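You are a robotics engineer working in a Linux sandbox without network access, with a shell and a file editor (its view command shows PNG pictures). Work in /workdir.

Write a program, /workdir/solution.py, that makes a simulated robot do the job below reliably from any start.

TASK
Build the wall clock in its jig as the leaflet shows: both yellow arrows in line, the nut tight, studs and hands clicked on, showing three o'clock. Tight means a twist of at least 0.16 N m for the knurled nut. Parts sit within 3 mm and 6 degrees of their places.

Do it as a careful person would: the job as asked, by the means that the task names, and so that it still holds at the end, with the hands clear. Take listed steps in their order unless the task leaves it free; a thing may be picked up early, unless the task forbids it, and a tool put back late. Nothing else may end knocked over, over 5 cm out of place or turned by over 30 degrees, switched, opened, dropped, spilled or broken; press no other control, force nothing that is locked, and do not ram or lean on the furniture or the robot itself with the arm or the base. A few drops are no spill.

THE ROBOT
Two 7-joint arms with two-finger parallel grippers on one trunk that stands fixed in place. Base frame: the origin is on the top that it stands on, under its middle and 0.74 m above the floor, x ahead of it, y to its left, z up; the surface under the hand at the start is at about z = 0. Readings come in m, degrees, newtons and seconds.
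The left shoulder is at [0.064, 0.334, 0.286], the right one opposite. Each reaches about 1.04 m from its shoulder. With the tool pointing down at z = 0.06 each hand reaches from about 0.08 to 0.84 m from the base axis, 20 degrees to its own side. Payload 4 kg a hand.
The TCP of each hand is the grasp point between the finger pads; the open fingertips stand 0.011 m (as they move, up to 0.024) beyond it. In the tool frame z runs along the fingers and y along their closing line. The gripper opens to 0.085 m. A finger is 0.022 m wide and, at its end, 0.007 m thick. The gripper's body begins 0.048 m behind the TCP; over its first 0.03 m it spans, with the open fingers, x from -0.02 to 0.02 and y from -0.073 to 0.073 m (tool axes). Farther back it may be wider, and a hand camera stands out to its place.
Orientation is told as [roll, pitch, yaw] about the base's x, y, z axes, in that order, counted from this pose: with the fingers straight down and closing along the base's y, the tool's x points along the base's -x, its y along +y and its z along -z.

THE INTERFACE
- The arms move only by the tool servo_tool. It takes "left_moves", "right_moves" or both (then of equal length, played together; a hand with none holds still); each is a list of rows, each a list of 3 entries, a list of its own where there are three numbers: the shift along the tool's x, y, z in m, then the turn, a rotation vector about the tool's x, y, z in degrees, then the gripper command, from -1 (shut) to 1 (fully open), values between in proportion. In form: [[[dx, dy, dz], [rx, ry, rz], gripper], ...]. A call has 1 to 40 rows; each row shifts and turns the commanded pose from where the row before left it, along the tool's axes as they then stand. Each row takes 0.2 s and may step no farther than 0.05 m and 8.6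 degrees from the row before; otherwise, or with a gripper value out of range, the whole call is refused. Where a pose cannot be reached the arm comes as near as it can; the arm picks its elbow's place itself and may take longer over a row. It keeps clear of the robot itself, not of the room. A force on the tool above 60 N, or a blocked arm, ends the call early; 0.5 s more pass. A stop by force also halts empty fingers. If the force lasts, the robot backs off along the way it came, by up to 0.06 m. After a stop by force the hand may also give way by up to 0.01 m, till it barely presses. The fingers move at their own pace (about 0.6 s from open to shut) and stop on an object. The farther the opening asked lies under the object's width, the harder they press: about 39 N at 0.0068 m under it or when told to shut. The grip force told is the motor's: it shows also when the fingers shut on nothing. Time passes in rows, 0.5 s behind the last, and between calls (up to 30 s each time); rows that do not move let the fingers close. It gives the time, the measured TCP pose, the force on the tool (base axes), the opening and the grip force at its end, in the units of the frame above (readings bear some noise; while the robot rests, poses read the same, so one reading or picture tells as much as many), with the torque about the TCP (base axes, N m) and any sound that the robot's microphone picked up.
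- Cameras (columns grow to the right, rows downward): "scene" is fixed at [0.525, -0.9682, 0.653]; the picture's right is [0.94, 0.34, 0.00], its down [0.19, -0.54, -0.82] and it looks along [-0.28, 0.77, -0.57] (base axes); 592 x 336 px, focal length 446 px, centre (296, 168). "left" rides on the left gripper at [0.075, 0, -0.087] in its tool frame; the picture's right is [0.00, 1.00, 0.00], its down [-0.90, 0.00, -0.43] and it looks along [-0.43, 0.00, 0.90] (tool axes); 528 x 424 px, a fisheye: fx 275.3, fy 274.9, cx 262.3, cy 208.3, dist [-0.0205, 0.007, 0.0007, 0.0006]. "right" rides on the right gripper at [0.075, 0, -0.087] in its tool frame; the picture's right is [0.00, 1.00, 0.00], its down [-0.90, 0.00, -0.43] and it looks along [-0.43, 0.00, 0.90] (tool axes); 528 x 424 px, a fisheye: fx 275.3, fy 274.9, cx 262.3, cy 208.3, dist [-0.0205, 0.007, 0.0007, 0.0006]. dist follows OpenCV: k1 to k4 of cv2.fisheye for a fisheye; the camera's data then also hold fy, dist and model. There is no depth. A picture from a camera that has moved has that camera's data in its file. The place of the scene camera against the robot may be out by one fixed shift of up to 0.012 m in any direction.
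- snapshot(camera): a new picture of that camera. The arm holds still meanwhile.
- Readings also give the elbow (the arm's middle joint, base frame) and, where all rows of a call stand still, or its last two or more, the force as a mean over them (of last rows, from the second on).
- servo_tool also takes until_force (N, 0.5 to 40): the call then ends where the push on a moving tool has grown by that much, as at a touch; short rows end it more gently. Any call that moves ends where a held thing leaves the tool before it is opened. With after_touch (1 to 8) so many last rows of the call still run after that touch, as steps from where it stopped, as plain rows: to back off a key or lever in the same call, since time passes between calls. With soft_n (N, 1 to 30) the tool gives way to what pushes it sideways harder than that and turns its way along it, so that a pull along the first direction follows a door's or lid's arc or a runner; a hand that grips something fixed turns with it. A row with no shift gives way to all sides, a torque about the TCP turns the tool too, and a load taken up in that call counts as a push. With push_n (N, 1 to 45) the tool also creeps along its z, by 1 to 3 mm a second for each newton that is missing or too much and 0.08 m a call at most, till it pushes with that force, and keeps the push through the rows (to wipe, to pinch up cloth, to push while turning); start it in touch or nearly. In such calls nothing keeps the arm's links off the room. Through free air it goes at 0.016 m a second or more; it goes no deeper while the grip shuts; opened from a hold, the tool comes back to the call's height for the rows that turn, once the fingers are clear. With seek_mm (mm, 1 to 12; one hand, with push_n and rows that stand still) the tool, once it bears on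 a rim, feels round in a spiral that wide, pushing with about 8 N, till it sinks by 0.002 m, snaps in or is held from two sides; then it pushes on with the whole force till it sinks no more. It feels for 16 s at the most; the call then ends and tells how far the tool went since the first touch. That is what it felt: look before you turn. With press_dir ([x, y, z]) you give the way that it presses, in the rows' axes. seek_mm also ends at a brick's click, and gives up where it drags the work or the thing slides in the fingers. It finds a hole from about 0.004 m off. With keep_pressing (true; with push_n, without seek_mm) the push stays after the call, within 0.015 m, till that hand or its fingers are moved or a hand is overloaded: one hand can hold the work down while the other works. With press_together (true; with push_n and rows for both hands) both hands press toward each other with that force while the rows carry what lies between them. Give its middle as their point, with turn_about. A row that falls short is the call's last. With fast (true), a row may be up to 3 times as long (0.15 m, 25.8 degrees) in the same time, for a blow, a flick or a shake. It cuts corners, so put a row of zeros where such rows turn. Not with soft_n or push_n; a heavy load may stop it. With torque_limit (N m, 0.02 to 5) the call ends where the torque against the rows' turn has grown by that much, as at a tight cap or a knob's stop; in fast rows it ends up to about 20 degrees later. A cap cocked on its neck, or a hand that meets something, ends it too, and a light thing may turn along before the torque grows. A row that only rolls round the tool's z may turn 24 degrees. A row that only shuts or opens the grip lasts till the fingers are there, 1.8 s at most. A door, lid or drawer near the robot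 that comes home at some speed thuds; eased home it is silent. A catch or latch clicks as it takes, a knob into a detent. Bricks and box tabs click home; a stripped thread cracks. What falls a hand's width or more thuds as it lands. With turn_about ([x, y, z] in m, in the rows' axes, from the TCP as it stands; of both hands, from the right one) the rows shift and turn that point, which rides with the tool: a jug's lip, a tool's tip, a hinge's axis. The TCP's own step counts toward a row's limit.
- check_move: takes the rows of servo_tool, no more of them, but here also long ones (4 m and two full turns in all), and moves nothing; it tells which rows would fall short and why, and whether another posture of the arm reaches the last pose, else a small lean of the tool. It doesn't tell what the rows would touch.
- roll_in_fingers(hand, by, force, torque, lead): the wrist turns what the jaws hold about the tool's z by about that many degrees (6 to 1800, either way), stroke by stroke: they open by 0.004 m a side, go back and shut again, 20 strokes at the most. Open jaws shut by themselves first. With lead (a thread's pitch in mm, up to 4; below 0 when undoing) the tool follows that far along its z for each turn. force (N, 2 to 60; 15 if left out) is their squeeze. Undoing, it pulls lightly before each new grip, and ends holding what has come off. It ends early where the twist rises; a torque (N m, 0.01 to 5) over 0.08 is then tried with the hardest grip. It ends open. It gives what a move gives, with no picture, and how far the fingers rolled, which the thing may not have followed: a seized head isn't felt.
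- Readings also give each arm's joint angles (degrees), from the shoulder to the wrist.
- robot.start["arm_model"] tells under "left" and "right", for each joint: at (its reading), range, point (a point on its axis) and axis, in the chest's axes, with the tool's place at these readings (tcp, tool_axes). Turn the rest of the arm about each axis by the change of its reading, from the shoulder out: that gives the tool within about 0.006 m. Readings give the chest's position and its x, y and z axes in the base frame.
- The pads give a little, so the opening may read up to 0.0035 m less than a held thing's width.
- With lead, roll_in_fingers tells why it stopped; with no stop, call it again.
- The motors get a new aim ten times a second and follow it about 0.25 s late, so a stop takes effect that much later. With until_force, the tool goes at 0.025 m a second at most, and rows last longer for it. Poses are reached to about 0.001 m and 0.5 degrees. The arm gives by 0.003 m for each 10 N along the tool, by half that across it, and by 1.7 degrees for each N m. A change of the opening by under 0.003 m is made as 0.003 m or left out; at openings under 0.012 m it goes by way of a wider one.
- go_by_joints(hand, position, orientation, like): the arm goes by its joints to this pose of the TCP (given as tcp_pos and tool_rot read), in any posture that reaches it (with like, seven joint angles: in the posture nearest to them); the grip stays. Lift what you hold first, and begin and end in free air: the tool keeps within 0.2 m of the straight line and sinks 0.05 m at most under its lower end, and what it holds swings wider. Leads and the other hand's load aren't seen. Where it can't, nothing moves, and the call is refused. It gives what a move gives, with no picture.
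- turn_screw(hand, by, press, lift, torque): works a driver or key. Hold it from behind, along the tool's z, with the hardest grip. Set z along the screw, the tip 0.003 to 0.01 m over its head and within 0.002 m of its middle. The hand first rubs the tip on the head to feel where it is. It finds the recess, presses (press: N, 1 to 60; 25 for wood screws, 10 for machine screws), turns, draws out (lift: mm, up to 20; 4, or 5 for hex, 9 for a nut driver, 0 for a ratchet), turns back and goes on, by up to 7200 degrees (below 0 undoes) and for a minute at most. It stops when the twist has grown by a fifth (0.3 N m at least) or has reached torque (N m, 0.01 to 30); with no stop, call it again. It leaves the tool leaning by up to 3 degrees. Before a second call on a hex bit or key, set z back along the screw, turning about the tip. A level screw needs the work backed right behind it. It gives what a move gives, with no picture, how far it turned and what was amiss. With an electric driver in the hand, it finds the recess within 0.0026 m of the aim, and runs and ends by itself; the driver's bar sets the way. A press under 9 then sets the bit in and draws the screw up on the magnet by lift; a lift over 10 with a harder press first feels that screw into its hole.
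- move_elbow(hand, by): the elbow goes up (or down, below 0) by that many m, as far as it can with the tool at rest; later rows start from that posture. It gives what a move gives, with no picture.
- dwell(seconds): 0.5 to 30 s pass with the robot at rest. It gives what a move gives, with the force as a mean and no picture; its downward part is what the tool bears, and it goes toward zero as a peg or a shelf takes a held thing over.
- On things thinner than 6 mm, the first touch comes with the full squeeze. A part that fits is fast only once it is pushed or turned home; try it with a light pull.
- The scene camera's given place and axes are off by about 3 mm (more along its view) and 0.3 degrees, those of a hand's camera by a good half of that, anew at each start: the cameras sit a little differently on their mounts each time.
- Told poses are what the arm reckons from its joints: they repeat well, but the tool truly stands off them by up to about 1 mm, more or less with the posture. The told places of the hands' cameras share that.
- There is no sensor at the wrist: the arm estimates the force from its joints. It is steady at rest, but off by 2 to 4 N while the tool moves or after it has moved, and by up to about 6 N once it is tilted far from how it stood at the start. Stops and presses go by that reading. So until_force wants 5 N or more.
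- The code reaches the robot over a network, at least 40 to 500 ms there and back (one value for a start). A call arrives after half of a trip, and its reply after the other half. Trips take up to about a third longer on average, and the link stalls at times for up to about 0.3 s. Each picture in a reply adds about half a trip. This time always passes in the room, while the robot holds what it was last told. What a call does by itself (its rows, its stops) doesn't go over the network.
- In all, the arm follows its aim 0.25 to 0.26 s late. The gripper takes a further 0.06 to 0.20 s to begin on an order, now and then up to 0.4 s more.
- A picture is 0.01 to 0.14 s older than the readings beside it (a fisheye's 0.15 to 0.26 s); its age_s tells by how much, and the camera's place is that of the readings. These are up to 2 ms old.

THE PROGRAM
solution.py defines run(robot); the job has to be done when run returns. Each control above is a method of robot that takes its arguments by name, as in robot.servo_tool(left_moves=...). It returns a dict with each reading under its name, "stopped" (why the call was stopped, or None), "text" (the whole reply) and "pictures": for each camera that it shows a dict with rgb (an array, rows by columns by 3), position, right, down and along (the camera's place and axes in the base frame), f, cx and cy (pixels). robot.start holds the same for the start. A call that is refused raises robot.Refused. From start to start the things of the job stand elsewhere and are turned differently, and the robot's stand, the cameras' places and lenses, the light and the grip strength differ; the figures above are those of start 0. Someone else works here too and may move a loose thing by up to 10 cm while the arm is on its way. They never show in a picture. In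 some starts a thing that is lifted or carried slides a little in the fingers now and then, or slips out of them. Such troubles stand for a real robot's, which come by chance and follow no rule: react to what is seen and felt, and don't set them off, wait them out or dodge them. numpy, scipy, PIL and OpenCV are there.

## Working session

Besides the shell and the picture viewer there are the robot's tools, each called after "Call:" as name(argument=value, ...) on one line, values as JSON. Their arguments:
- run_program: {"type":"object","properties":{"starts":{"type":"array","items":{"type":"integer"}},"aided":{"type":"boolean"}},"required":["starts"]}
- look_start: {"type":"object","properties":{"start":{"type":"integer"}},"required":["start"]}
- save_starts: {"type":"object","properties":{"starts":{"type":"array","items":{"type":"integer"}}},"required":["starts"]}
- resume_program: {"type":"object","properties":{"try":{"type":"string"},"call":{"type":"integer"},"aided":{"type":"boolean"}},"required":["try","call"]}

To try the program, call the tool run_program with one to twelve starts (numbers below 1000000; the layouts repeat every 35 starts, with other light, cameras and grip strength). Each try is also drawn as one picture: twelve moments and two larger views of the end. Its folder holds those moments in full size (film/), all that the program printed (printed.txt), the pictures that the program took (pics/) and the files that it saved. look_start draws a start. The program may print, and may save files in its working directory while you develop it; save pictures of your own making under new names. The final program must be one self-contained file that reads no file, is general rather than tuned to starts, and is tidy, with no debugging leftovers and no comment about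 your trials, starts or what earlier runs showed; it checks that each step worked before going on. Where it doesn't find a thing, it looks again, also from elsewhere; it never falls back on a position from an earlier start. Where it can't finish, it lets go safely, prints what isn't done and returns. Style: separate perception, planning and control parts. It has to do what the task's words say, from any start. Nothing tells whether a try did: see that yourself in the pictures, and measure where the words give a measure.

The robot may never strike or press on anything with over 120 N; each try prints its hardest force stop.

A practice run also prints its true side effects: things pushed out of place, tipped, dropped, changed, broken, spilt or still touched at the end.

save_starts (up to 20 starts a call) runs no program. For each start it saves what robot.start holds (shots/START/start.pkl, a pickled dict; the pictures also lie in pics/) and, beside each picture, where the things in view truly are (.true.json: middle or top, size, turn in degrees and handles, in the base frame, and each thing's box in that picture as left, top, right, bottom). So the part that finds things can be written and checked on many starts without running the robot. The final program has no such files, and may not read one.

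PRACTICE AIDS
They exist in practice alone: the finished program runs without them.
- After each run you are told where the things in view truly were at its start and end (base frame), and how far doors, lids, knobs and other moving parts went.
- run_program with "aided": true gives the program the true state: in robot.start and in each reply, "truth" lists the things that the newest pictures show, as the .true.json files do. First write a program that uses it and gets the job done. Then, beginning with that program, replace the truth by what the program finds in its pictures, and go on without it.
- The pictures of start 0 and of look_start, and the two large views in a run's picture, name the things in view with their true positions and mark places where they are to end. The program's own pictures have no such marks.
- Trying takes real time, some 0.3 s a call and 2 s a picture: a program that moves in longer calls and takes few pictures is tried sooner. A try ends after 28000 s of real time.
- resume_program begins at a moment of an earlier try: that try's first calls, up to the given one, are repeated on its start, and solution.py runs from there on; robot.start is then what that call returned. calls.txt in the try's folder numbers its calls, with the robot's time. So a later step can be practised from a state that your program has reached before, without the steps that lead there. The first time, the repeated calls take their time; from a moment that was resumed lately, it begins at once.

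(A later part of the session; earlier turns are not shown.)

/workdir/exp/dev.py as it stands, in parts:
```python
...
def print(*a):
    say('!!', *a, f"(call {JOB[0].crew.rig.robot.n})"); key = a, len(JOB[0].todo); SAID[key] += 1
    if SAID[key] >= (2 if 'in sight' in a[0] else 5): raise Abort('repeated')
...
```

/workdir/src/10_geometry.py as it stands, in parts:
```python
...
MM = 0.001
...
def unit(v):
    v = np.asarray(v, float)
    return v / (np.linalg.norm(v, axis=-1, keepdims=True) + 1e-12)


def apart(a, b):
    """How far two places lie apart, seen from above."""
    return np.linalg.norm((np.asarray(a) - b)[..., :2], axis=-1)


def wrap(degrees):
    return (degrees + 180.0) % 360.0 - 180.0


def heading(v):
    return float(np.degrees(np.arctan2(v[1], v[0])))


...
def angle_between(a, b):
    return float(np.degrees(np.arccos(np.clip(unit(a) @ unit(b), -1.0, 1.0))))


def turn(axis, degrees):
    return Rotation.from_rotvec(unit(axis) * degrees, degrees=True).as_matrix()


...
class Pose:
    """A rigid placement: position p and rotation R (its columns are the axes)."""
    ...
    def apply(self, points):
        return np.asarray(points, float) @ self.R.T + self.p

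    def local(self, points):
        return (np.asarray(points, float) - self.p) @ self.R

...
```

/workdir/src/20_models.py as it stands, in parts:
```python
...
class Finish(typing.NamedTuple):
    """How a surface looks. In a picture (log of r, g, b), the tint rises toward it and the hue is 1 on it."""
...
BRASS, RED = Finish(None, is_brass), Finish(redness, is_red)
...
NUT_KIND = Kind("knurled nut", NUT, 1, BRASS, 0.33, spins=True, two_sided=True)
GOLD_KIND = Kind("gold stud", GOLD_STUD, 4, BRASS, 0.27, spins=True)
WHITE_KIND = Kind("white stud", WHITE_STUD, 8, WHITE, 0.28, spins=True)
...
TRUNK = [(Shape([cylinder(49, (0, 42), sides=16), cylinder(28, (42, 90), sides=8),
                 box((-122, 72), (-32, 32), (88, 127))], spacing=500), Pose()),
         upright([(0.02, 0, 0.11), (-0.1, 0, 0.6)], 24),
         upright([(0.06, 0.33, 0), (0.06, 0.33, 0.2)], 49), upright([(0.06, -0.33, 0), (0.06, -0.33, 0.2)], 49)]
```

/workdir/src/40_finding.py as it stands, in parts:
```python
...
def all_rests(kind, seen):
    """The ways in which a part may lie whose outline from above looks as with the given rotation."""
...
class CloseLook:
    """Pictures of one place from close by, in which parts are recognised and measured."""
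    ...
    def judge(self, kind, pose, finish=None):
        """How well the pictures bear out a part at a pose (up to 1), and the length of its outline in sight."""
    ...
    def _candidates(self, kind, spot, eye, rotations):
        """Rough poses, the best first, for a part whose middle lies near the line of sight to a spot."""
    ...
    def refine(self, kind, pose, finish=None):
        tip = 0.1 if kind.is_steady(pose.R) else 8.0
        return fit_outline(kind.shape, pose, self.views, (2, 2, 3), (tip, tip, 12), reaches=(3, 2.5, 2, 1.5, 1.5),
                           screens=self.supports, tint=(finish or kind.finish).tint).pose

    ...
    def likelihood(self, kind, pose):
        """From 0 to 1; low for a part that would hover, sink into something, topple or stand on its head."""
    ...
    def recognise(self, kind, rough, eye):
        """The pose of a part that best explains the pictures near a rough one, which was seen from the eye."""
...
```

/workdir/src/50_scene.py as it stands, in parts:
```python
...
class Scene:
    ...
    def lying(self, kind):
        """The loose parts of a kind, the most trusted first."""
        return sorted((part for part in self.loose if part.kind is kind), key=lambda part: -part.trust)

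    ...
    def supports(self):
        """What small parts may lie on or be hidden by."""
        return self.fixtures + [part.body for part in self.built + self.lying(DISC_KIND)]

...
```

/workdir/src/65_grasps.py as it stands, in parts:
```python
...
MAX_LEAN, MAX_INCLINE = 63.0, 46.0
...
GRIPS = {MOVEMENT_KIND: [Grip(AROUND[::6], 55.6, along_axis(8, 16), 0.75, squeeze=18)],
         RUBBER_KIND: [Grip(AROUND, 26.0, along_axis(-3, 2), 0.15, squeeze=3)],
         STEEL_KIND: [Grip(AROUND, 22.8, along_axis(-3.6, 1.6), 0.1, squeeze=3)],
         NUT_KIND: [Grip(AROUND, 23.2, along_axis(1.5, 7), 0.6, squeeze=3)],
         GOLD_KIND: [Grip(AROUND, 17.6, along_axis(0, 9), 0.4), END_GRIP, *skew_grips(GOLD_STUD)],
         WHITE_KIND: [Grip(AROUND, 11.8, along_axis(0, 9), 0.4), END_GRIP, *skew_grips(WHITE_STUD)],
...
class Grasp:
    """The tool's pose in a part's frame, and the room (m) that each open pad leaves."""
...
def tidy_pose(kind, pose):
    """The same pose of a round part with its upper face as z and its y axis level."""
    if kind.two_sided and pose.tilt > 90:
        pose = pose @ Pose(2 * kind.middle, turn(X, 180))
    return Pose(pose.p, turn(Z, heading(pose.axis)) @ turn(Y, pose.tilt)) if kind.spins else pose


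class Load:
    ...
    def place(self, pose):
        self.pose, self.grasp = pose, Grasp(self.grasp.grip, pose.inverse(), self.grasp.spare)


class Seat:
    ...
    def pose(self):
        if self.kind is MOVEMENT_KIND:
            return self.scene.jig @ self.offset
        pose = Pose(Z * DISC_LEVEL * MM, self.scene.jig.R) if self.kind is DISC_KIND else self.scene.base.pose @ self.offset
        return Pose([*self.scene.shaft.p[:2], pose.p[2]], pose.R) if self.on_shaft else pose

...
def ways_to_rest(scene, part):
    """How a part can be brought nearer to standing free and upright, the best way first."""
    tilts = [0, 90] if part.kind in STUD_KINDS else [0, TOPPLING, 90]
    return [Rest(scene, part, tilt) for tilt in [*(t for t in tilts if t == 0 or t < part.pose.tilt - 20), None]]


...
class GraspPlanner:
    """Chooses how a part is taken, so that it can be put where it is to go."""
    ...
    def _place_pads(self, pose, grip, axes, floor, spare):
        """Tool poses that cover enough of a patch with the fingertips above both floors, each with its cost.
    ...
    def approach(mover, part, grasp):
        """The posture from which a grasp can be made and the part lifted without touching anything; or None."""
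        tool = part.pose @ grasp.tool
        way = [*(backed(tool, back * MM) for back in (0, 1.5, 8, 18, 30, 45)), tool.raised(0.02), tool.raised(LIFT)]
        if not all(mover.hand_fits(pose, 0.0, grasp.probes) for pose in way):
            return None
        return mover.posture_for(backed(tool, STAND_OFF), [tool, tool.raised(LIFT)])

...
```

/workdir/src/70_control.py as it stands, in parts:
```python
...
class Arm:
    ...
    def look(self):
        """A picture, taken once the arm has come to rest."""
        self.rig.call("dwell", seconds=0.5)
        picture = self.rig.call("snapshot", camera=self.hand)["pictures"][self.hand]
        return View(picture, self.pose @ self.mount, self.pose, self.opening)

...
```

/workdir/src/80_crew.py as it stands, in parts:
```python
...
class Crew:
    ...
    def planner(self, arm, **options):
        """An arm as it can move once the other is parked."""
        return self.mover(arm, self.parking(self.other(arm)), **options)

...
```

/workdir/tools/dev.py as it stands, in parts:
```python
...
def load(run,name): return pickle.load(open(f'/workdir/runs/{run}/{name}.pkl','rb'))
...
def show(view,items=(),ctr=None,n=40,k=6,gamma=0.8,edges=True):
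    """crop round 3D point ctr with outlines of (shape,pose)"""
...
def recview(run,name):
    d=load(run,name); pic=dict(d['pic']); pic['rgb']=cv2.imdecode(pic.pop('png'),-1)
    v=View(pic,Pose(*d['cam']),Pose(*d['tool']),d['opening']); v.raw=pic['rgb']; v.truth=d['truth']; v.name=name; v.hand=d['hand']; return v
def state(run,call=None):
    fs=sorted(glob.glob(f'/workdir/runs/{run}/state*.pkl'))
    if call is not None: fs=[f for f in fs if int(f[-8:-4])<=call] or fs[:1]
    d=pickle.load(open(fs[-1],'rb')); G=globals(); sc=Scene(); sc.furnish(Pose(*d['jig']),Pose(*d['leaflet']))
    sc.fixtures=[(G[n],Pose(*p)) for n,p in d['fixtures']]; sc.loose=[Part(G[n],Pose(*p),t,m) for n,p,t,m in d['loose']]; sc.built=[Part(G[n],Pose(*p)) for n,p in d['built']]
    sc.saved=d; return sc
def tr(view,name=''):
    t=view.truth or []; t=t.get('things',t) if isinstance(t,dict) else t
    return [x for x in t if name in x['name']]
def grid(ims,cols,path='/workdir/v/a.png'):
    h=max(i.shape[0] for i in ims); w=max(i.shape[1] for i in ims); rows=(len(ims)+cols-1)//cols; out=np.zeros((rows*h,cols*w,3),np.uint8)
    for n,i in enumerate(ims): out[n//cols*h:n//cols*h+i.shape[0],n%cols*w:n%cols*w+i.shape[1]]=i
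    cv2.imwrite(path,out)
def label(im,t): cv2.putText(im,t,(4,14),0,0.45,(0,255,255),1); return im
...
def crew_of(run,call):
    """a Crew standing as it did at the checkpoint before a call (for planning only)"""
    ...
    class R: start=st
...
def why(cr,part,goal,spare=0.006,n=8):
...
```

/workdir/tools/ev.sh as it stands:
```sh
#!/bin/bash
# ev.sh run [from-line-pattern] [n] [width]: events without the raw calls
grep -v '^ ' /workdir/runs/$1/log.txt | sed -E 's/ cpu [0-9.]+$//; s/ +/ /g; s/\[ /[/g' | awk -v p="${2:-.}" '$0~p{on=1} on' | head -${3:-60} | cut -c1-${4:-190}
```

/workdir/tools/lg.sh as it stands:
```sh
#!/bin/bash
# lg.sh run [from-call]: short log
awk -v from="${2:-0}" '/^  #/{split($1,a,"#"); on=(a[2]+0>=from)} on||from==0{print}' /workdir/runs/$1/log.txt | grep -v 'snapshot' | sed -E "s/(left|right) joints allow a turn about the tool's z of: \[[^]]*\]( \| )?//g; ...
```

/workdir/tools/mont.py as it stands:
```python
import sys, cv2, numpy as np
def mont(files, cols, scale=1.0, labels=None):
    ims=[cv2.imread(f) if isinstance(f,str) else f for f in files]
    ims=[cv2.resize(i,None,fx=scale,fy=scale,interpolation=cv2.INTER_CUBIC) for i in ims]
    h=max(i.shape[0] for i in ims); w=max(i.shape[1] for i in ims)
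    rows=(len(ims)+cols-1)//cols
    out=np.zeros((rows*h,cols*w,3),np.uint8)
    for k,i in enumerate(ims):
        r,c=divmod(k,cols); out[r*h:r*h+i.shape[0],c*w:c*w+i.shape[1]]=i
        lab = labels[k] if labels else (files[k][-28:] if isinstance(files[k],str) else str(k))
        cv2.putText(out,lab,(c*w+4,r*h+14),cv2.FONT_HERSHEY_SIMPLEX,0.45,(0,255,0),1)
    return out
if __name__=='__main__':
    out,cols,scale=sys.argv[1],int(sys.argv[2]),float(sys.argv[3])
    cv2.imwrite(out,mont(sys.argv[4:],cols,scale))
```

View /workdir/v/a.png

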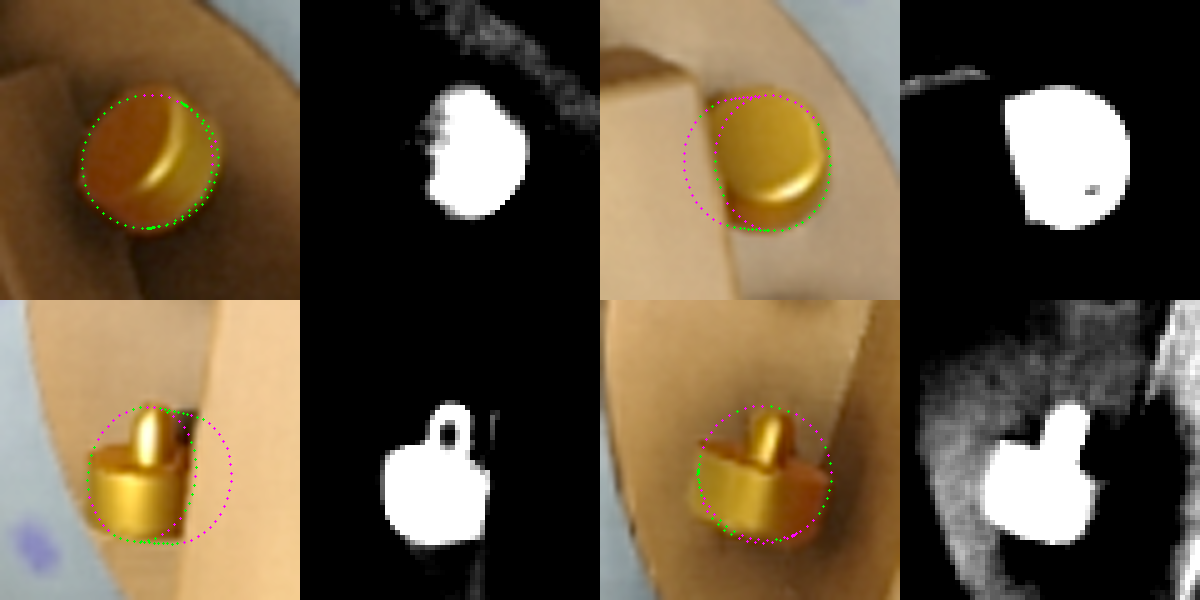

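```bash
cd /workdir; cat > /tmp/b.py <<'E'
exec(open('/workdir/tools/dev.py').read())
import re,os
Y1=Finish(lambda c:0.5*(c[...,1]-c[...,2]),is_brass)
rows=[]
part=int(sys.argv[1]); runs=sorted(glob.glob('/workdir/runs/03[24]_*/log.txt'))[part::2]
for f in runs:
    r=f.split('/')[-2]; nf=0
    for l in open(f,errors='ignore'):
        m=re.match(r"> stock (\[.*?\]) at \[(.*?)\]: \['(gold|knur) ([\d.]+)'\](.*)",l)
        if not m: continue
        ns=eval(m[1]); kind=GOLD_KIND if m[3]=='gold' else NUT_KIND; loc=np.array(m[2].split(),float)*MM
        got=[float(t) for p,t in re.findall(kind.name+r"@\[(.*?)\] .*? tr ([\d.]+)",m[5]) if apart(np.array(p.split(),float)*MM,loc)<0.015]
        if got and max(got)>0.5: continue
        if not got:
            nf+=1
            if nf>5: continue
        try: sc=state(r,int(ns[0][1:]))
        except Exception: continue
        vs=[recview(r,n) for n in ns]; place=sc.jig.apply(loc)
        sup=sc.supports() if int(ns[0][1:])>sc.saved['call'] else sc.fixtures
        res=[]
        for fin in (BRASS,Y1):
            kind.finish=fin; look=CloseLook(vs,sup); ft=look.recognise(kind,Pose(place-kind.middle),vs[0].camera.p)
            res.append(f'{ft.score:.2f} t{ft.pose.tilt:3.0f} {np.round(sc.jig.local(ft.pose.apply(kind.middle))*1000).astype(int).tolist()}')
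        kind.finish=BRASS
        t=[(x['name'][:5],x['tilt']) for v in vs[:1] for x in tr(v) if apart(np.array(x['centre']),place)<0.015 and abs(x['centre'][2]-place[2])<0.03]
        print(r[-3:],ns[0],m[3],got,' | '.join(res),t,flush=True)
E
export OMP_NUM_THREADS=1; time (python3 /tmp/b.py 0 > /tmp/b0 & python3 /tmp/b.py 1 > /tmp/b1; wait); cat /tmp/b0 /tmp/b1 | cut -c1-130
```

```text
105 v0082 gold [0.47] 0.51 t  0 [-242, -153, 9] | 0.44 t  0 [-242, -153, 8] [('gold ', 0)]
111 v0346 knur [] 0.00 t  0 [-77, -249, 12] | 0.00 t  0 [-77, -249, 12] []
111 v0355 knur [] 0.27 t  0 [-23, -227, 12] | 0.00 t  0 [-22, -227, 12] [('knurl', 0)]
115 v0101 gold [0.43] 0.43 t  0 [-245, -117, 7] | 0.42 t  0 [-245, -117, 7] [('gold ', 0)]
141 v0324 knur [] 0.00 t  0 [-79, -257, 11] | 0.00 t  0 [-79, -257, 11] []
146 v0663 gold [] 0.00 t  0 [-164, -126, 6] | 0.00 t  0 [-164, -126, 6] []
146 v0697 gold [0.29] 0.29 t 90 [-156, 56, 9] | 0.39 t 90 [-156, 57, 9] [('gold ', 90)]
146 v0746 gold [] 0.00 t  0 [-100, -244, 12] | 0.00 t  0 [-100, -244, 12] []
146 v0752 gold [] 0.00 t  0 [-97, -144, 12] | 0.00 t  0 [-97, -144, 12] []
146 v0790 gold [] 0.00 t  0 [-97, -199, 12] | 0.00 t  0 [-97, -199, 12] []
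146 v0796 gold [] 0.00 t  0 [117, -14, 72] | 0.26 t111 [109, -5, 57] []
146 v0824 gold [0.44] 0.45 t  0 [-156, 56, 9] | 0.45 t  0 [-156, 57, 7] [('gold ', 0)]
158 v0085 gold [] 0.24 t151 [-96, 18, 11] | 0.28 t 45 [-100, 18, 6] [('gold ', 45)]
158 v0119 gold [] 0.00 t  0 [-229, 52, 12] | 0.00 t  0 [-229, 52, 12] [('clock', 0)]
158 v0438 gold [] 0.00 t  0 [108, 2, 72] | 0.33 t180 [106, 0, 48] []
158 v0444 gold [] 0.27 t 45 [-100, 18, 7] | 0.34 t 52 [-100, 18, 7] [('gold ', 45)]
158 v0450 gold [] 0.00 t  0 [47, 0, 72] | 0.03 t 90 [46, 0, 80] []
158 v0506 gold [0.38] 0.38 t 45 [-100, 18, 7] | 0.44 t 45 [-100, 18, 7] [('gold ', 45)]
158 v0519 gold [0.28] 0.28 t 45 [-100, 18, 7] | 0.33 t 51 [-100, 17, 7] [('gold ', 45)]
158 v0710 gold [0.27] 0.27 t180 [-97, 18, 8] | 0.39 t 45 [-94, 19, 6] [('gold ', 45)]
158 v0768 gold [0.5] 0.50 t 45 [-145, 98, 7] | 0.57 t 45 [-145, 98, 7] [('gold ', 45)]
161 v0056 knur [0.44] 0.44 t  0 [-55, -256, 12] | 0.31 t180 [-54, -256, 6] [('knurl', 0)]
166 v0306 knur [] 0.00 t  0 [-73, -181, 17] | 0.00 t  0 [-73, -181, 17] []
166 v0367 knur [] 0.58 t  0 [-1, -1, 71] | 0.54 t 11 [-1, -1, 71] [('clock', 0), ('rubbe', 0), ('poure', 0), ('steel', 0), ('knurl
166 v0454 knur [] 0.00 t  0 [97, -30, 72] | 0.00 t  0 [97, -30, 72] []
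108 v0070 gold [0.47] 0.51 t  0 [-175, -78, 7] | 0.44 t  0 [-175, -79, 8] [('gold ', 0)]
108 v0476 gold [] 0.49 t 45 [6, 70, 73] | 0.58 t 25 [6, 67, 73] [('gold ', 44)]
112 v0348 gold [] 0.00 t  0 [104, -317, 8] | 0.00 t  0 [104, -317, 8] []
116 v0282 knur [0.46] 0.46 t  0 [-77, -250, 12] | 0.00 t  0 [-77, -250, 12] [('knurl', 0)]
116 v0405 gold [] 0.47 t  0 [3, 75, 71] | 0.39 t 45 [5, 73, 72] [('gold ', 3)]
116 v0426 gold [] 0.48 t  0 [4, 75, 71] | 0.41 t 45 [4, 77, 73] [('gold ', 3)]
116 v0432 gold [] 0.00 t  0 [95, -9, 72] | 0.15 t 25 [83, -4, 82] []
116 v0438 gold [] 0.00 t  0 [97, 24, 72] | 0.00 t  0 [97, 24, 72] []
148 v0112 gold [0.4] 0.42 t  0 [-65, -21, 14] | 0.49 t  0 [-65, -21, 14] []
148 v0179 gold [0.32] 0.35 t  0 [-64, -35, 11] | 0.48 t  0 [-64, -35, 11] []
148 v0278 gold [] 0.23 t 90 [-63, -35, 15] | 0.33 t 45 [-66, -38, 13] []
148 v0453 gold [] 0.00 t  0 [145, -11, 8] | 0.00 t  0 [145, -11, 8] []
148 v0482 gold [] 0.00 t  0 [146, 70, 6] | 0.00 t  0 [146, 70, 6] []
148 v0534 gold [] 0.00 t  0 [109, -1, 72] | 0.26 t  0 [106, 0, 48] []
148 v0582 gold [] 0.00 t  0 [-106, -145, 12] | 0.00 t  0 [-106, -145, 12] []
157 v0107 gold [0.35] 0.35 t  0 [136, 1, 8] | 0.48 t 45 [143, -2, 7] [('gold ', 0)]
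157 v0501 gold [0.4] 0.40 t 45 [-9, 79, 73] | 0.39 t 45 [-13, 79, 73] [('gold ', 45)]
160 v0081 gold [0.49] 0.50 t  0 [43, -321, 9] | 0.46 t  0 [43, -321, 8] []
163 v0087 gold [0.5] 0.52 t  0 [-231, -205, 9] | 0.41 t  0 [-231, -205, 9] []
171 v0111 gold [0.49] 0.49 t  0 [-64, 10, 13] | 0.39 t  0 [-65, 11, 14] [('gold ', 0)]
real	0m41.768s
user	1m13.959s
sys	0m0.505s
```

```bash
cd /workdir; cat > /tmp/a.py <<'E'
exec(open('/workdir/tools/dev.py').read())
Y1=Finish(lambda c:0.5*(c[...,1]-c[...,2]),is_brass)
ims=[]
def test(r,call,ns,loc):
    sc=state(r,call); J=sc.jig
    vs=[recview(r,'v%04d'%n) for n in ns]; kind=GOLD_KIND
    place=J.apply(np.array(loc)*MM)
    for fin in (BRASS,Y1):
        kind.finish=fin; look=CloseLook(vs,sc.supports())
        poses=look._candidates(kind,place,vs[0].camera.p,all_rests(kind,np.eye(3)))
        print([round(p.tilt) for p in poses[:10]])
        fs=sorted([look.judge(kind,look.refine(kind,p)) for p in poses[:60]],key=lambda f:-f.score)
        print([(round(x.score,2),round(x.pose.tilt),round(look.likelihood(kind,x.pose),2),round(x.length)) for x in fs[:8]])
        f=next(x for x in fs if abs(x.pose.tilt-90)<1) if r[-1]=='8' and r[-2]=='4' else fs[0]
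        print(f.score,np.round(J.local(f.pose.p)*1000,1),wrap(heading(f.pose.axis)-J.yaw))
        for v in vs:
            ims.append(show(v,[(kind.shape,f.pose,fin.tint)],place,30,5,0.7))
test('034_start148',275,(278,281),[-63.5,-34.7,12.7])
test('034_start158',400,(710,713),[-97,18,8])
grid(ims,4)
E
OMP_NUM_THREADS=1 python3 /tmp/a.py
```

```text
[45, 30, 15, 150, 30, 150, 135, 15, 75, 30]
[(0.24, 25, np.float64(0.68), 68), (0.23, 90, np.float64(0.8), 104), (0.23, 45, np.float64(0.0), 52), (0.22, 45, np.float64(0.95), 77), (0.22, 30, np.float64(0.0), 47), (0.21, 64, np.float64(0.42), 73), (0.21, 139, np.float64(0.42), 105), (0.21, 45, np.float64(0.17), 62)]
0.2335515856804608 [-62.7 -34.4  15.4] -85.5468230208199
[150, 30, 135, 30, 15, 15, 30, 150, 30, 135]
[(0.36, 27, np.float64(0.74), 69), (0.33, 45, np.float64(0.96), 85), (0.32, 26, np.float64(0.78), 76), (0.32, 140, np.float64(0.42), 100), (0.32, 76, np.float64(0.63), 96), (0.31, 28, np.float64(0.42), 72), (0.31, 16, np.float64(0.42), 69), (0.3, 140, np.float64(0.85), 102)]
0.20598465516248188 [-66.6 -37.9  18.4] 26.104385267650343
[0, 15, 15, 15, 45, 30, 30, 135, 30, 180]
[(0.41, 14, np.float64(0.12), 64), (0.4, 0, np.float64(0.0), 69), (0.4, 3, np.float64(0.0), 68), (0.37, 51, np.float64(0.71), 86), (0.36, 18, np.float64(0.12), 61), (0.34, 16, np.float64(0.11), 64), (0.34, 16, np.float64(0.0), 66), (0.33, 17, np.float64(0.0), 78)]
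0.4058537284563448 [-96.   18.3   2.5] -172.97126343526418
[15, 135, 0, 135, 180, 165, 30, 15, 15, 45]
[(0.48, 17, np.float64(0.0), 77), (0.48, 17, np.float64(0.13), 62), (0.48, 18, np.float64(0.14), 60), (0.47, 20, np.float64(0.0), 74), (0.47, 14, np.float64(0.14), 64), (0.47, 3, np.float64(0.0), 68), (0.46, 13, np.float64(0.0), 66), (0.46, 15, np.float64(0.11), 65)]
0.48140965409546754 [-100.2   19.7   -0.2] -29.644038747021483
```

View /workdir/v/a.png

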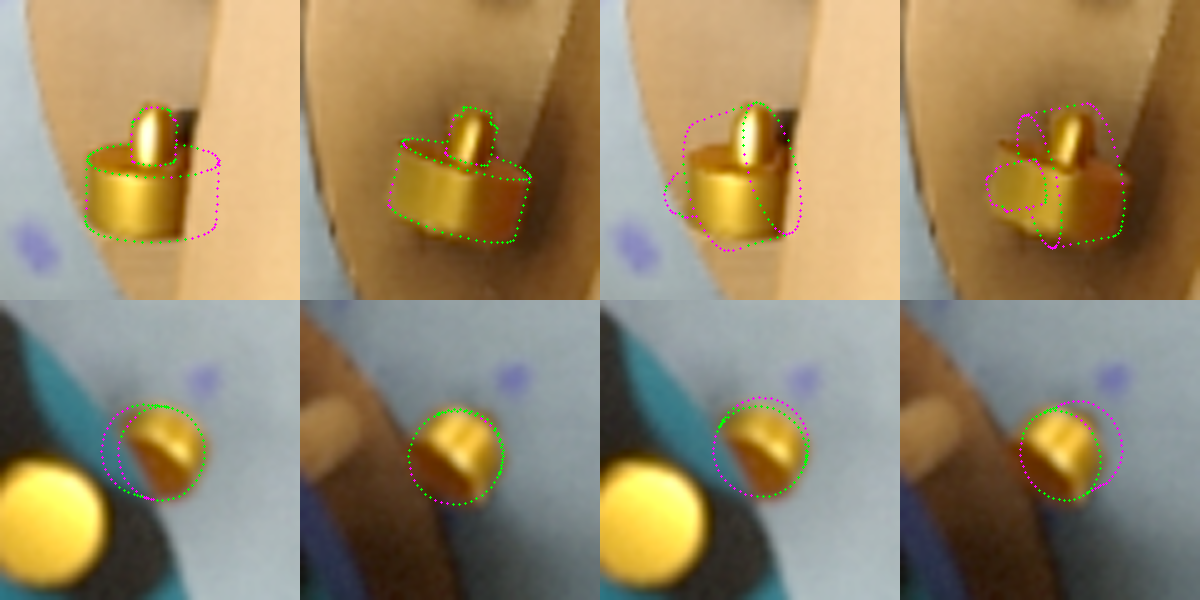

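```bash
cd /workdir; tools/ev.sh 034_start152 '.' 900 150 | grep -E '^(!!|> move white|> shove|> stroke|> invent|== stud)' | tail -42 | head -26 | cut -c1-125; cat > /tmp/a.py <<'E'
exec(open('/workdir/tools/dev.py').read())
cr=crew_of('034_start152',1000); sc=cr.scene; p=sc.lying(WHITE_KIND)[0]; print(np.round(p.pose.p*1000),heading(p.pose.axis),[np.round(b[1].p*1000) for b in sc.fixtures])
for goal in ways_to_rest(sc,p):
    print(goal.tilt); why(cr,p,goal,0.0035)
ims=[]
for n in (996,999):
    v=recview('034_start152','v%04d'%n); ims.append(show(v,[TRUNK[0]],None,k=1,gamma=0.7))
grid(ims,2)
E
OMP_NUM_THREADS=1 python3 /tmp/a.py
```

```text
== stud at 8 t=1961 call 894
> move white stud@[-156.9 1.5 6.6] tilt 0 yaw 0.3 tr 0.56 -> stud at 8 left cost 0.9 slant 0 spare 6.0 w 11.8
== stud at 10 t=1996 call 915
> move white stud@[-144. -70.7 6.1] tilt 90 yaw 75.7 tr 0.55 -> rest None left cost 1.1 slant 90 spare 6.0 w 11.8
== stud at 10 t=2032 call 929
> move white stud@[-184.8 -85.6 6.1] tilt 90 yaw 73.3 tr 0.62 -> rest 0 left cost 5.5 slant 59 spare 6.0 w 11.8
== stud at 10 t=2086 call 951
> move white stud@[-184.4 -84.5 6.6] tilt 0 yaw -38.7 tr 0.69 -> stud at 10 left cost 1.1 slant 0 spare 6.0 w 11.8
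== stud at 11 t=2124 call 972
> shove white stud@[-68.2 231.8 5.9] tilt 90 yaw 40.8 tr 0.64
> stroke left from [-70.5 217.7 34.3] way [15. 15. -0.] open 0.0 press 0.0
> shoved True
== stud at 11 t=2161 call 977
> move white stud@[-65.9 232.5 5.9] tilt 90 yaw 46.7 tr 0.58 -> rest None left cost 7.4 slant 82 spare 6.0 w 17.0
!! Setback: the fingers missed the white stud. (call 993)
== stud at 11 t=2198 call 994
> shove white stud@[-67.5 231.4 5.9] tilt 90 yaw 57.1 tr 0.53
> stroke none
> shoved False
!! Setback: no hand gets at the white stud. (call 1000)
== stud at 11 t=2237 call 1001
> shove white stud@[-67.6 231.7 5.9] tilt 90 yaw 57.1 tr 0.53
> stroke none
> shoved False
!! Setback: no hand gets at the white stud. (call 1007)
== stud at 11 t=2276 call 1008
[77. 22.  6.] 102.48289951680009 [array([289., -93.,  -0.]), array([ 476., -171.,   -0.]), array([ 386., -275.,   -0.]), array([179., 101.,   0.])]
0
8 grasps
left [("hand {'PEDESTAL'}", 2), ("hand {'PEDESTAL', 4}", 2), ("hand {'PEDESTAL', 4, 5}", 2), ("hand {'PEDESTAL', 'TABLE'}", 2)] bodies 34
right [("hand {'PEDESTAL'}", 2), ("hand {'PEDESTAL', 4}", 2), ("hand {'PEDESTAL', 4, 5}", 2), ("hand {'PEDESTAL', 'TABLE'}", 2)] bodies 34
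None
520 grasps
left [('hand {4, 5}', 411), ("hand {'PEDESTAL'}", 27), ("hand {'PEDESTAL', 4}", 21), ("hand {'PEDESTAL', 4, 5}", 16), ("hand {'TABLE', 4, 5}", 12), ('hand {4}', 8), ("hand {'PEDESTAL', 'TABLE'}", 8), ("hand {'DISC', 'PEDESTAL', 4}", 2)] bodies 34
right [('hand {4, 5}', 411), ("hand {'PEDESTAL'}", 27), ("hand {'PEDESTAL', 4}", 21), ("hand {'PEDESTAL', 4, 5}", 16), ("hand {'TABLE', 4, 5}", 12), ('hand {4}', 8), ("hand {'PEDESTAL', 'TABLE'}", 8), ("hand {'DISC', 'PEDESTAL', 4}", 2)] bodies 34Traceback (most recent call last):
  File "/tmp/a.py", line 7, in <module>
    v=recview('034_start152','v%04d'%n); ims.append(show(v,[TRUNK[0]],None,k=1,gamma=0.7))
  File "<string>", line 52, in recview
  File "<string>", line 6, in load
FileNotFoundError: [Errno 2] No such file or directory: '/workdir/runs/034_start152/v0996.pkl'
```

```bash
cd /workdir; ls runs/034_start152/v09[7-9]*.pkl runs/034_start152/v10*.pkl | sed 's#.*/##' | tr '\n' ' '; tools/ev.sh 034_start152 '.' 900 150 | grep -E 'white stud@\[ ?-6[0-9.]+ 23' | head -3;  tools/lg.sh 034_start152 972 200 | grep -v dwell | head -8; cat > /tmp/a.py <<'E'
exec(open('/workdir/tools/dev.py').read())
ims=[]
for f in sorted(glob.glob('/workdir/runs/034_start152/v09[89]*.pkl'))[-4:]:
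    v=recview('034_start152',f[-9:-4]); ims.append(label(show(v,[TRUNK[0]],None,k=1,gamma=0.7),f[-9:-4]))
grid(ims,2)
E
OMP_NUM_THREADS=1 python3 /tmp/a.py; python3 - <<'E'
import json,glob
for s in range(35):
  S=set()
  for f in glob.glob(f'/workdir/shots/{s}/pics/*.true.json'):
    t=json.load(open(f)); t=t.get('things',t) if isinstance(t,dict) else t
    S|={(x['name'][:5],tuple(x['centre'][:2])) for x in t if 'stud' in x['name'] and (x['centre'][0]**2+x['centre'][1]**2)<0.13**2}
  if S: print(s,S)
E
```

```text
v0981.pkl v0984.pkl v0988.pkl v0997.pkl v1000.pkl v1004.pkl v1007.pkl v1011.pkl v1014.pkl v1018.pkl v1021.pkl v1025.pkl v1028.pkl v1031.pkl > stock ['v0117', 'v0120'] at [-66.7 232.4 11.9]: ['whit 0.66'] white stud@[-68.2 231.8 5.9] tilt 90 yaw 40.8 tr 0.64
> shove white stud@[-68.2 231.8 5.9] tilt 90 yaw 40.8 tr 0.64
> stock ['v0981', 'v0984'] at [-67.3 232.6 5.9]: ['whit 0.64'] white stud@[-65.9 232.5 5.9] tilt 90 yaw 46.7 tr 0.58
 #972 {} t=2124.3 l n=3 p=[271.9 -22.3 135.7] r=[-0.1, 2.0, -30.3] F=[-0.6, 0.3, -0.7] w=0.024 g=0.1 
== stud at 11 t=2124 call 972
> shove white stud@[-68.2 231.8 5.9] tilt 90 yaw 40.8 tr 0.64
> stroke left from [-70.5 217.7 34.3] way [15. 15. -0.] open 0.0 press 0.0 cpu 9.5
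 #973 {} t=2140.3 l n=1 p=[271.6 -22.7 135.5] r=[0.0, 2.0, -30.3] F=[-1.0, 0.2, -0.7] w=0.0 g=27.0 
 #974 go_by_joints {} t=2151.2 l n=0 p=[84.2 9.5 79.5] r=[0.1, -20.2, 179.8] F=[-1.4, 0.3, 0.3] w=0.0 g=26.3 
 #975 {'until_force': 6.0} t=2156.5 l n=23 p=[85.4 10. 34.6] r=[0.1, -20.2, 179.8] F=[-1.8, 0.7, -0.1] w=0.0 g=26.5 
 #976 {'until_force': 10.0} t=2159.4 l n=11 p=[85.4 31.2 35.1] r=[0.1, -20.2, 179.8] F=[-0.9, -0.6, 1.5] w=0.0 g=26.4 
2 {('white', (0.088, -0.049))}
11 {('white', (-0.069, 0.082))}
```

View /workdir/v/a.png

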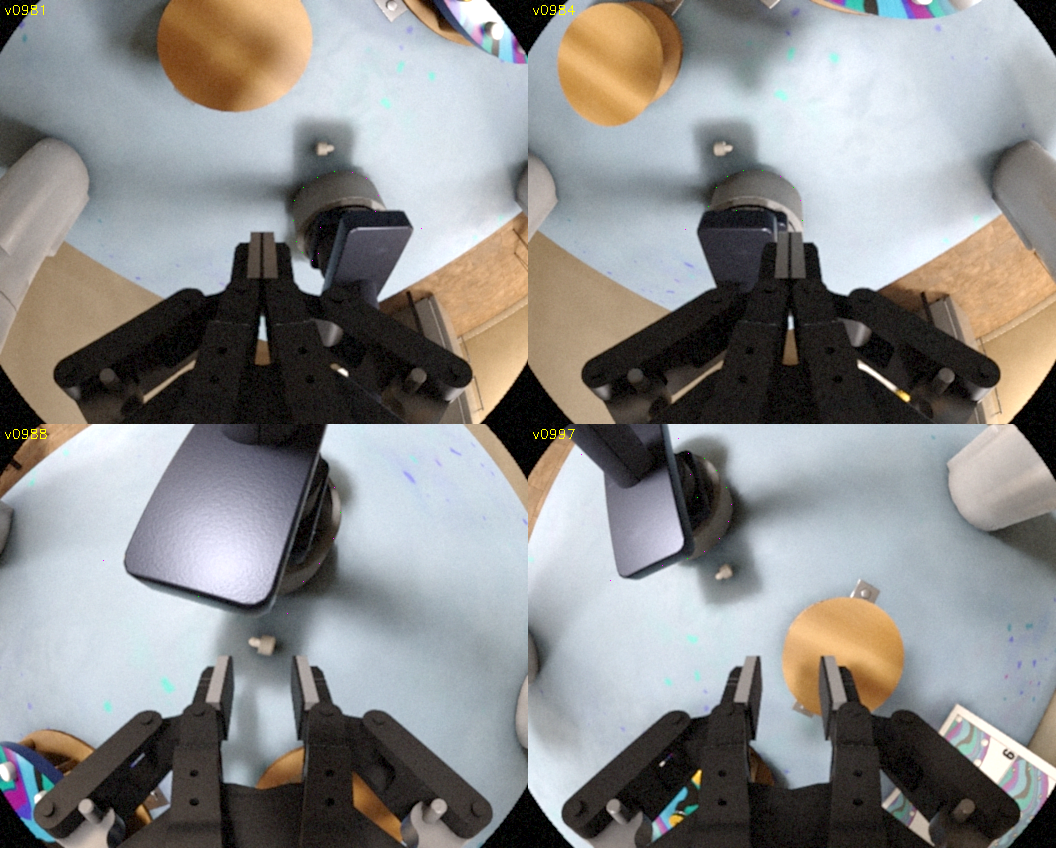

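```bash
cd /workdir; tools/lg.sh 034_start152 988 200 | grep -v dwell | head -7; cat tools/nooks.py | cut -c1-220; cat > /tmp/a.py <<'E'
exec(open('/workdir/tools/dev.py').read())
for call in (972,1000):
  cr=crew_of('034_start152',call); sc=cr.scene; p=sc.lying(WHITE_KIND)[0]; p.pose=tidy_pose(p.kind,p.pose); pl=GraspPlanner(cr); m=cr.planner(cr.left,but=p); up=p.pose.R[2]
  print(heading(p.pose.axis))
  for grip in GRIPS[p.kind]:
    for line in grip.lines:
        if abs(angle_between(up,line)-90)>MAX_INCLINE: continue
        down=unit(line*(line@up)-up); ok=[]
        for lean in range(-70,71,5):
            a=turn(line,lean)@down; axes=np.array([np.cross(line,a),line,a]).T
            for c,tool in pl._place_pads(p.pose,grip,axes,-1,0.0035):
                if pl.approach(m,p,Grasp(grip,tool,0.0035)) is not None: ok.append(lean); break
        if ok: print('  ',round(grip.width*1000,1),round(heading(p.pose.R@line)),round(angle_between(up,line)-90),ok)
E
OMP_NUM_THREADS=1 python3 /tmp/a.py
```

```text
> confirm v0988 True white stud@[-64.6 232.5 5.9] tilt 90 yaw 47.0 tr 0.58 cpu 0.2
 #989 {} t=2188.0 l n=1 p=[105.7 34.2 67.4] r=[-0.1, 31.0, 17.1] F=[-1.4, -1.3, -0.6] w=0.0288 g=0.1 
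 #990 {'until_force': 8.0} t=2191.8 l n=15 p=[83. 28.3 28.7] r=[-0.1, 31.0, 17.1] F=[0.2, 0.3, 0.5] w=0.0288 g=0.0 
 #991 {} t=2193.1 l n=1 p=[84.3 27.7 31. ] r=[-0.3, 31.1, 17.1] F=[0.9, 0.8, 8.1] w=0.0093 g=32.9 
 #992 {} t=2194.8 l n=1 p=[84.4 27.6 31.1] r=[-0.1, 31.0, 17.1] F=[-1.0, 0.0, 0.9] w=0.0288 g=0.1 
 #993 {} t=2196.0 l n=3 p=[92.8 31.5 70.6] r=[-0.1, 30.9, 17.2] F=[-1.0, -0.1, -1.1] w=0.0288 g=0.0 
!! Setback: the fingers missed the white stud. (call 993)
"""feasibility of taking every truth-listed stud near the jig (alone beside the fixtures)"""
exec(open('/workdir/tools/dev.py').read())
import json,time,os
def things(L):
    seen={}
    for f in glob.glob(f'/workdir/shots/{L}/pics/*.true.json'):
        t=json.load(open(f)); t=t.get('things',t) if isinstance(t,dict) else t
        for x in t: seen[(x['name'],tuple(np.round(x['centre'],3)))]=x
    return list(seen.values())
for L in map(int,sys.argv[1:]):
    r='032_start'+('114' if L in(9,11,21) else '108' if L in(2,3,12,14,24,33) else '105')
    first=int(sorted(glob.glob(f'/workdir/runs/{r}/state*'))[0][-8:-4]); cr=crew_of(r,first); sc=cr.scene; J=sc.jig
    sc.built=[]
    for x in things(L):
        if 'stud' not in x['name']: continue
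        c=np.array(x['centre']); u=J.local(c)*1000
        if np.hypot(*u[:2])>float(os.environ.get("RM",125)): continue
        k=WHITE_KIND if 'white' in x['name'] else GOLD_KIND
        out=[]
        for back in ((90,270) if 20<x['tilt']<160 else (0,)):
            R=turn(Z,x['yaw']+back)@turn(Y,x['tilt']); p=Part(k,sc.settled(k,Pose(c-R@k.middle,R))); sc.loose=[p]; pl=GraspPlanner(cr); t0=time.process_time()
            er=[(p,leaflet_steps(sc)[0])][:0]+sorted([(p,rest) for rest in ways_to_rest(sc,p)],key=lambda e:e[1].tilt is None)
            t=pl.transfer(er)
            out.append((f"rest {t.goal.tilt} {t.arm.hand[0]} c{t.cost:.1f} sp{t.grasp.spare*1000:.1f} w{t.grasp.grip.width*1000:.1f}" if t else "NONE "+(lambda s: s and f"shove o{s[2].opening} p{s[2].press} "+str([np.rou
        print(L,k.name[0],np.round(u).astype(int),x['tilt'],round(wrap(x['yaw']-J.yaw)),' | '.join(out),flush=True)
86.12547515140595
   17.4 116 0 [35]
   17.0 101 0 [35]
102.48289951669761
   15.5 102 0 [35]
   17.0 117 0 [35]
```

```bash
cd /workdir; tools/ev.sh 034_start163 '== rubber' 16 170 | grep -v search; tools/lg.sh 034_start163 243 200 | grep -v -E 'dwell|^[>=!]' | head -5;  tools/lg.sh 034_start163 259 200 | grep -v -E 'dwell|^[>=!]' | head -4; tools/lg.sh 034_start163 274 200 | grep -v -E 'dwell|^[>=!]' | head -6
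```

```text
== rubber washer t=539 call 238
> move rubber washer@[-100.3 -144.5 18.1] tilt 0 yaw 173.3 tr 0.82 -> rubber washer left cost 0.6 slant 0 spare 6.0 w 26.0
> confirm v0242 True rubber washer@[-99.7 -144.7 18.1] tilt 0 yaw 131.1 tr 0.82
!! Setback: the fingers missed the rubber washer. (call 247)
== rubber washer t=559 call 248
> stock ['v0251', 'v0254'] at [-99.7 -144.7 19.1]: ['rubb 0.82'] hour hand@[-56.5 -156.6 18.1] tilt 0 yaw -90.1 tr 0.79; steel washer@[-100.7 -196.5 18.6] tilt 0 yaw -135
> move rubber washer@[-99. -144.2 18.2] tilt 8 yaw 30.6 tr 0.76 -> rubber washer left cost 0.4 slant 0 spare 6.0 w 26.0
> confirm v0258 True rubber washer@[-99.5 -144.5 18.2] tilt 8 yaw 30.0 tr 0.76
!! Setback: the fingers missed the rubber washer. (call 263)
== rubber washer t=588 call 264
> stock ['v0267', 'v0270'] at [-99.4 -144.4 19.2]: ['rubb 0.76'] hour hand@[-56.5 -156.6 18.1] tilt 0 yaw -90.1 tr 0.79; steel washer@[-100.7 -196.5 18.6] tilt 0 yaw -135
> move rubber washer@[-98.8 -146. 18.1] tilt 0 yaw 39.1 tr 0.79 -> rubber washer left cost 0.6 slant 0 spare 6.0 w 26.0
> confirm v0274 True rubber washer@[-98.9 -146. 18.1] tilt 0 yaw 33.9 tr 0.79
> load v0281 rubber washer score 0.68 shift [-0.5 0. 0. ] turn [1.8 1.2 -0.3]
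 #243 {} t=548.8 l n=1 p=[ 356.6 -301.3 83.2] r=[-0.2, 0.2, 159.6] F=[-1.9, 1.0, -0.4] w=0.038 g=0.1 
 #244 {'until_force': 8.0} t=552.6 l n=15 p=[ 356.6 -301.5 38. ] r=[-0.2, 0.2, 159.6] F=[-1.4, -0.6, 1.4] w=0.038 g=0.0 
 #245 {} t=553.9 l n=1 p=[ 356.7 -301.6 38.2] r=[-0.2, 0.2, 159.6] F=[-1.4, -0.6, 1.6] w=0.024 g=1.5 
 #246 {} t=555.1 l n=1 p=[ 356.6 -301.6 38.1] r=[-0.2, 0.2, 159.6] F=[-1.4, -0.6, 1.4] w=0.038 g=0.1 
 #247 {} t=557.3 l n=3 p=[ 356.2 -302.1 81.8] r=[-0.2, 0.2, 159.6] F=[-2.1, -0.8, -1.8] w=0.038 g=0.0 
 #259 {} t=577.8 l n=1 p=[ 359.3 -293. 83.5] r=[3.7, 6.5, 105.5] F=[-1.6, -0.8, -1.4] w=0.038 g=0.0 
 #260 {'until_force': 8.0} t=581.9 l n=16 p=[ 357.8 -298.3 38.6] r=[3.7, 6.5, 105.5] F=[-1.5, 0.2, 0.0] w=0.038 g=0.1 
 #261 {} t=583.1 l n=1 p=[ 357.7 -298.4 38.6] r=[3.7, 6.5, 105.5] F=[-1.7, 0.2, 0.0] w=0.0228 g=0.2 
 #262 {} t=584.4 l n=1 p=[ 357.7 -298.4 38.6] r=[3.7, 6.5, 105.5] F=[-1.5, 0.1, 0.0] w=0.038 g=0.0 
 #275 {} t=605.7 l n=1 p=[ 358.2 -302.1 83.8] r=[0.1, 0.0, 69.3] F=[-1.3, -0.3, 0.0] w=0.038 g=0.1 
 #276 {'until_force': 8.0} t=609.7 l n=16 p=[ 358.3 -302.1 38. ] r=[0.1, 0.0, 69.3] F=[-1.3, 1.5, -1.2] w=0.038 g=0.0 
 #277 {} t=611.2 l n=1 p=[ 357.7 -302.4 38.3] r=[0.1, 0.0, 69.3] F=[-1.7, 0.5, -1.6] w=0.0248 g=3.6 
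 #278 {} t=612.4 l n=2 p=[ 357.1 -302.5 89.1] r=[0.1, 0.0, 69.3] F=[-1.4, -0.2, -0.4] w=0.0248 g=3.6 
 #279 {} t=615.0 l n=8 p=[ 325.7 -130. 131.3] r=[0.0, 0.2, 91.0] F=[-0.7, 0.4, -0.8] w=0.0248 g=3.3 
 #282 {} t=618.4 l n=3 p=[ 325.2 -129.3 114.5] r=[2.0, -1.2, 91.0] F=[-0.7, 0.5, -0.2] w=0.0248 g=3.3 
```

```bash
cd /workdir; for s in 141 142 146 158 163; do grep -a -v '^ ' runs/034_start$s/log.txt | grep -a -B1 -A2 "isn't where it was" | grep -a -E '^> (confirm|stock)' | sed -E 's/ cpu [0-9.]+$//; s/ +/ /g; s/\[ /[/g; s/white stud/w/g; s/gold stud/g/g' | cut -c1-190 | sed "s/^/$s/"; done
```

```text
141> confirm v0320 False knurled nut@[-79.3 -256.5 7.6] tilt 0 yaw 100.2 tr 0.64
141> stock ['v0324', 'v0327'] at [-79.3 -256.5 11.1]: ['knur 0.64'] knurled nut@[-33.6 -230.5 7.6] tilt 0 yaw 177.5 tr 0.61
141> confirm v0652 False w@[-160.7 -30.6 10.7] tilt 149 yaw -91.1 tr 0.30
141> stock ['v0656', 'v0659'] at [-160.7 -31.3 9.7]: ['whit 0.30'] w@[-151.6 32.9 6. ] tilt 90 yaw 42.6 tr 0.52; w@[-158.9 -34.3 5.9] tilt 90 yaw 122.9 tr 0.54
141> confirm v0781 False w@[118.1 80.6 6. ] tilt 90 yaw -31.3 tr 0.60
141> stock ['v0785', 'v0788'] at [119.2 79.9 6. ]: ['whit 0.60'] w@[118.6 80.9 6. ] tilt 90 yaw -31.8 tr 0.63
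142> confirm v0847 False w@[-84.6 126. 5.9] tilt 90 yaw 173.8 tr 0.62
142> stock ['v0851', 'v0854'] at [-85.8 126.2 5.9]: ['whit 0.62'] 
142> confirm v0886 False w@[-156.8 13.8 6.5] tilt 0 yaw -35.0 tr 0.54
142> stock ['v0890', 'v0893'] at [-156.8 13.8 7.7]: ['whit 0.54'] w@[-156.4 14.3 10.2] tilt 166 yaw 178.2 tr 0.48
146> confirm v0160 False w@[13.8 -102.4 6.1] tilt 90 yaw 9.2 tr 0.60
146> stock ['v0164', 'v0167'] at [15.1 -102.2 6.1]: ['whit 0.60'] w@[12.6 -103.4 8.8] tilt 49 yaw 6.2 tr 0.41
146> confirm v1114 False w@[-148.4 -52.9 6. ] tilt 90 yaw -16.2 tr 0.54
146> stock ['v1118', 'v1121'] at [-147.2 -53.2 6. ]: ['whit 0.54'] 
158> confirm v0219 False movement@[-178.3 126.3 -1.2] tilt 0 yaw -134.1 tr 0.60
158> stock ['v0227', 'v0230'] at [-184.7 119.7 7.4]: ['move 0.60'] 
158> confirm v0515 False g@[-100.7 17.5 6.1] tilt 45 yaw 16.2 tr 0.38
158> stock ['v0519', 'v0522'] at [-100. 17.7 6.9]: ['gold 0.38'] w@[-150.1 42.1 5.9] tilt 90 yaw 88.0 tr 0.57; g@[-100.4 17.3 6.1] tilt 45 yaw 16.5 tr 0.28
158> confirm v0648 False g@[-100.4 17.3 6.1] tilt 45 yaw 16.5 tr 0.28
158> stock ['v0652', 'v0655'] at [-99.7 17.5 6.9]: ['gold 0.28'] w@[-150.1 42.1 5.9] tilt 90 yaw 88.0 tr 0.57
163> confirm v0825 False w@[-4.2 98.7 12.7] tilt 22 yaw 89.2 tr 0.31
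163> stock ['v0829', 'v0832'] at [-4.2 99.2 13.9]: ['whit 0.31'] 
```

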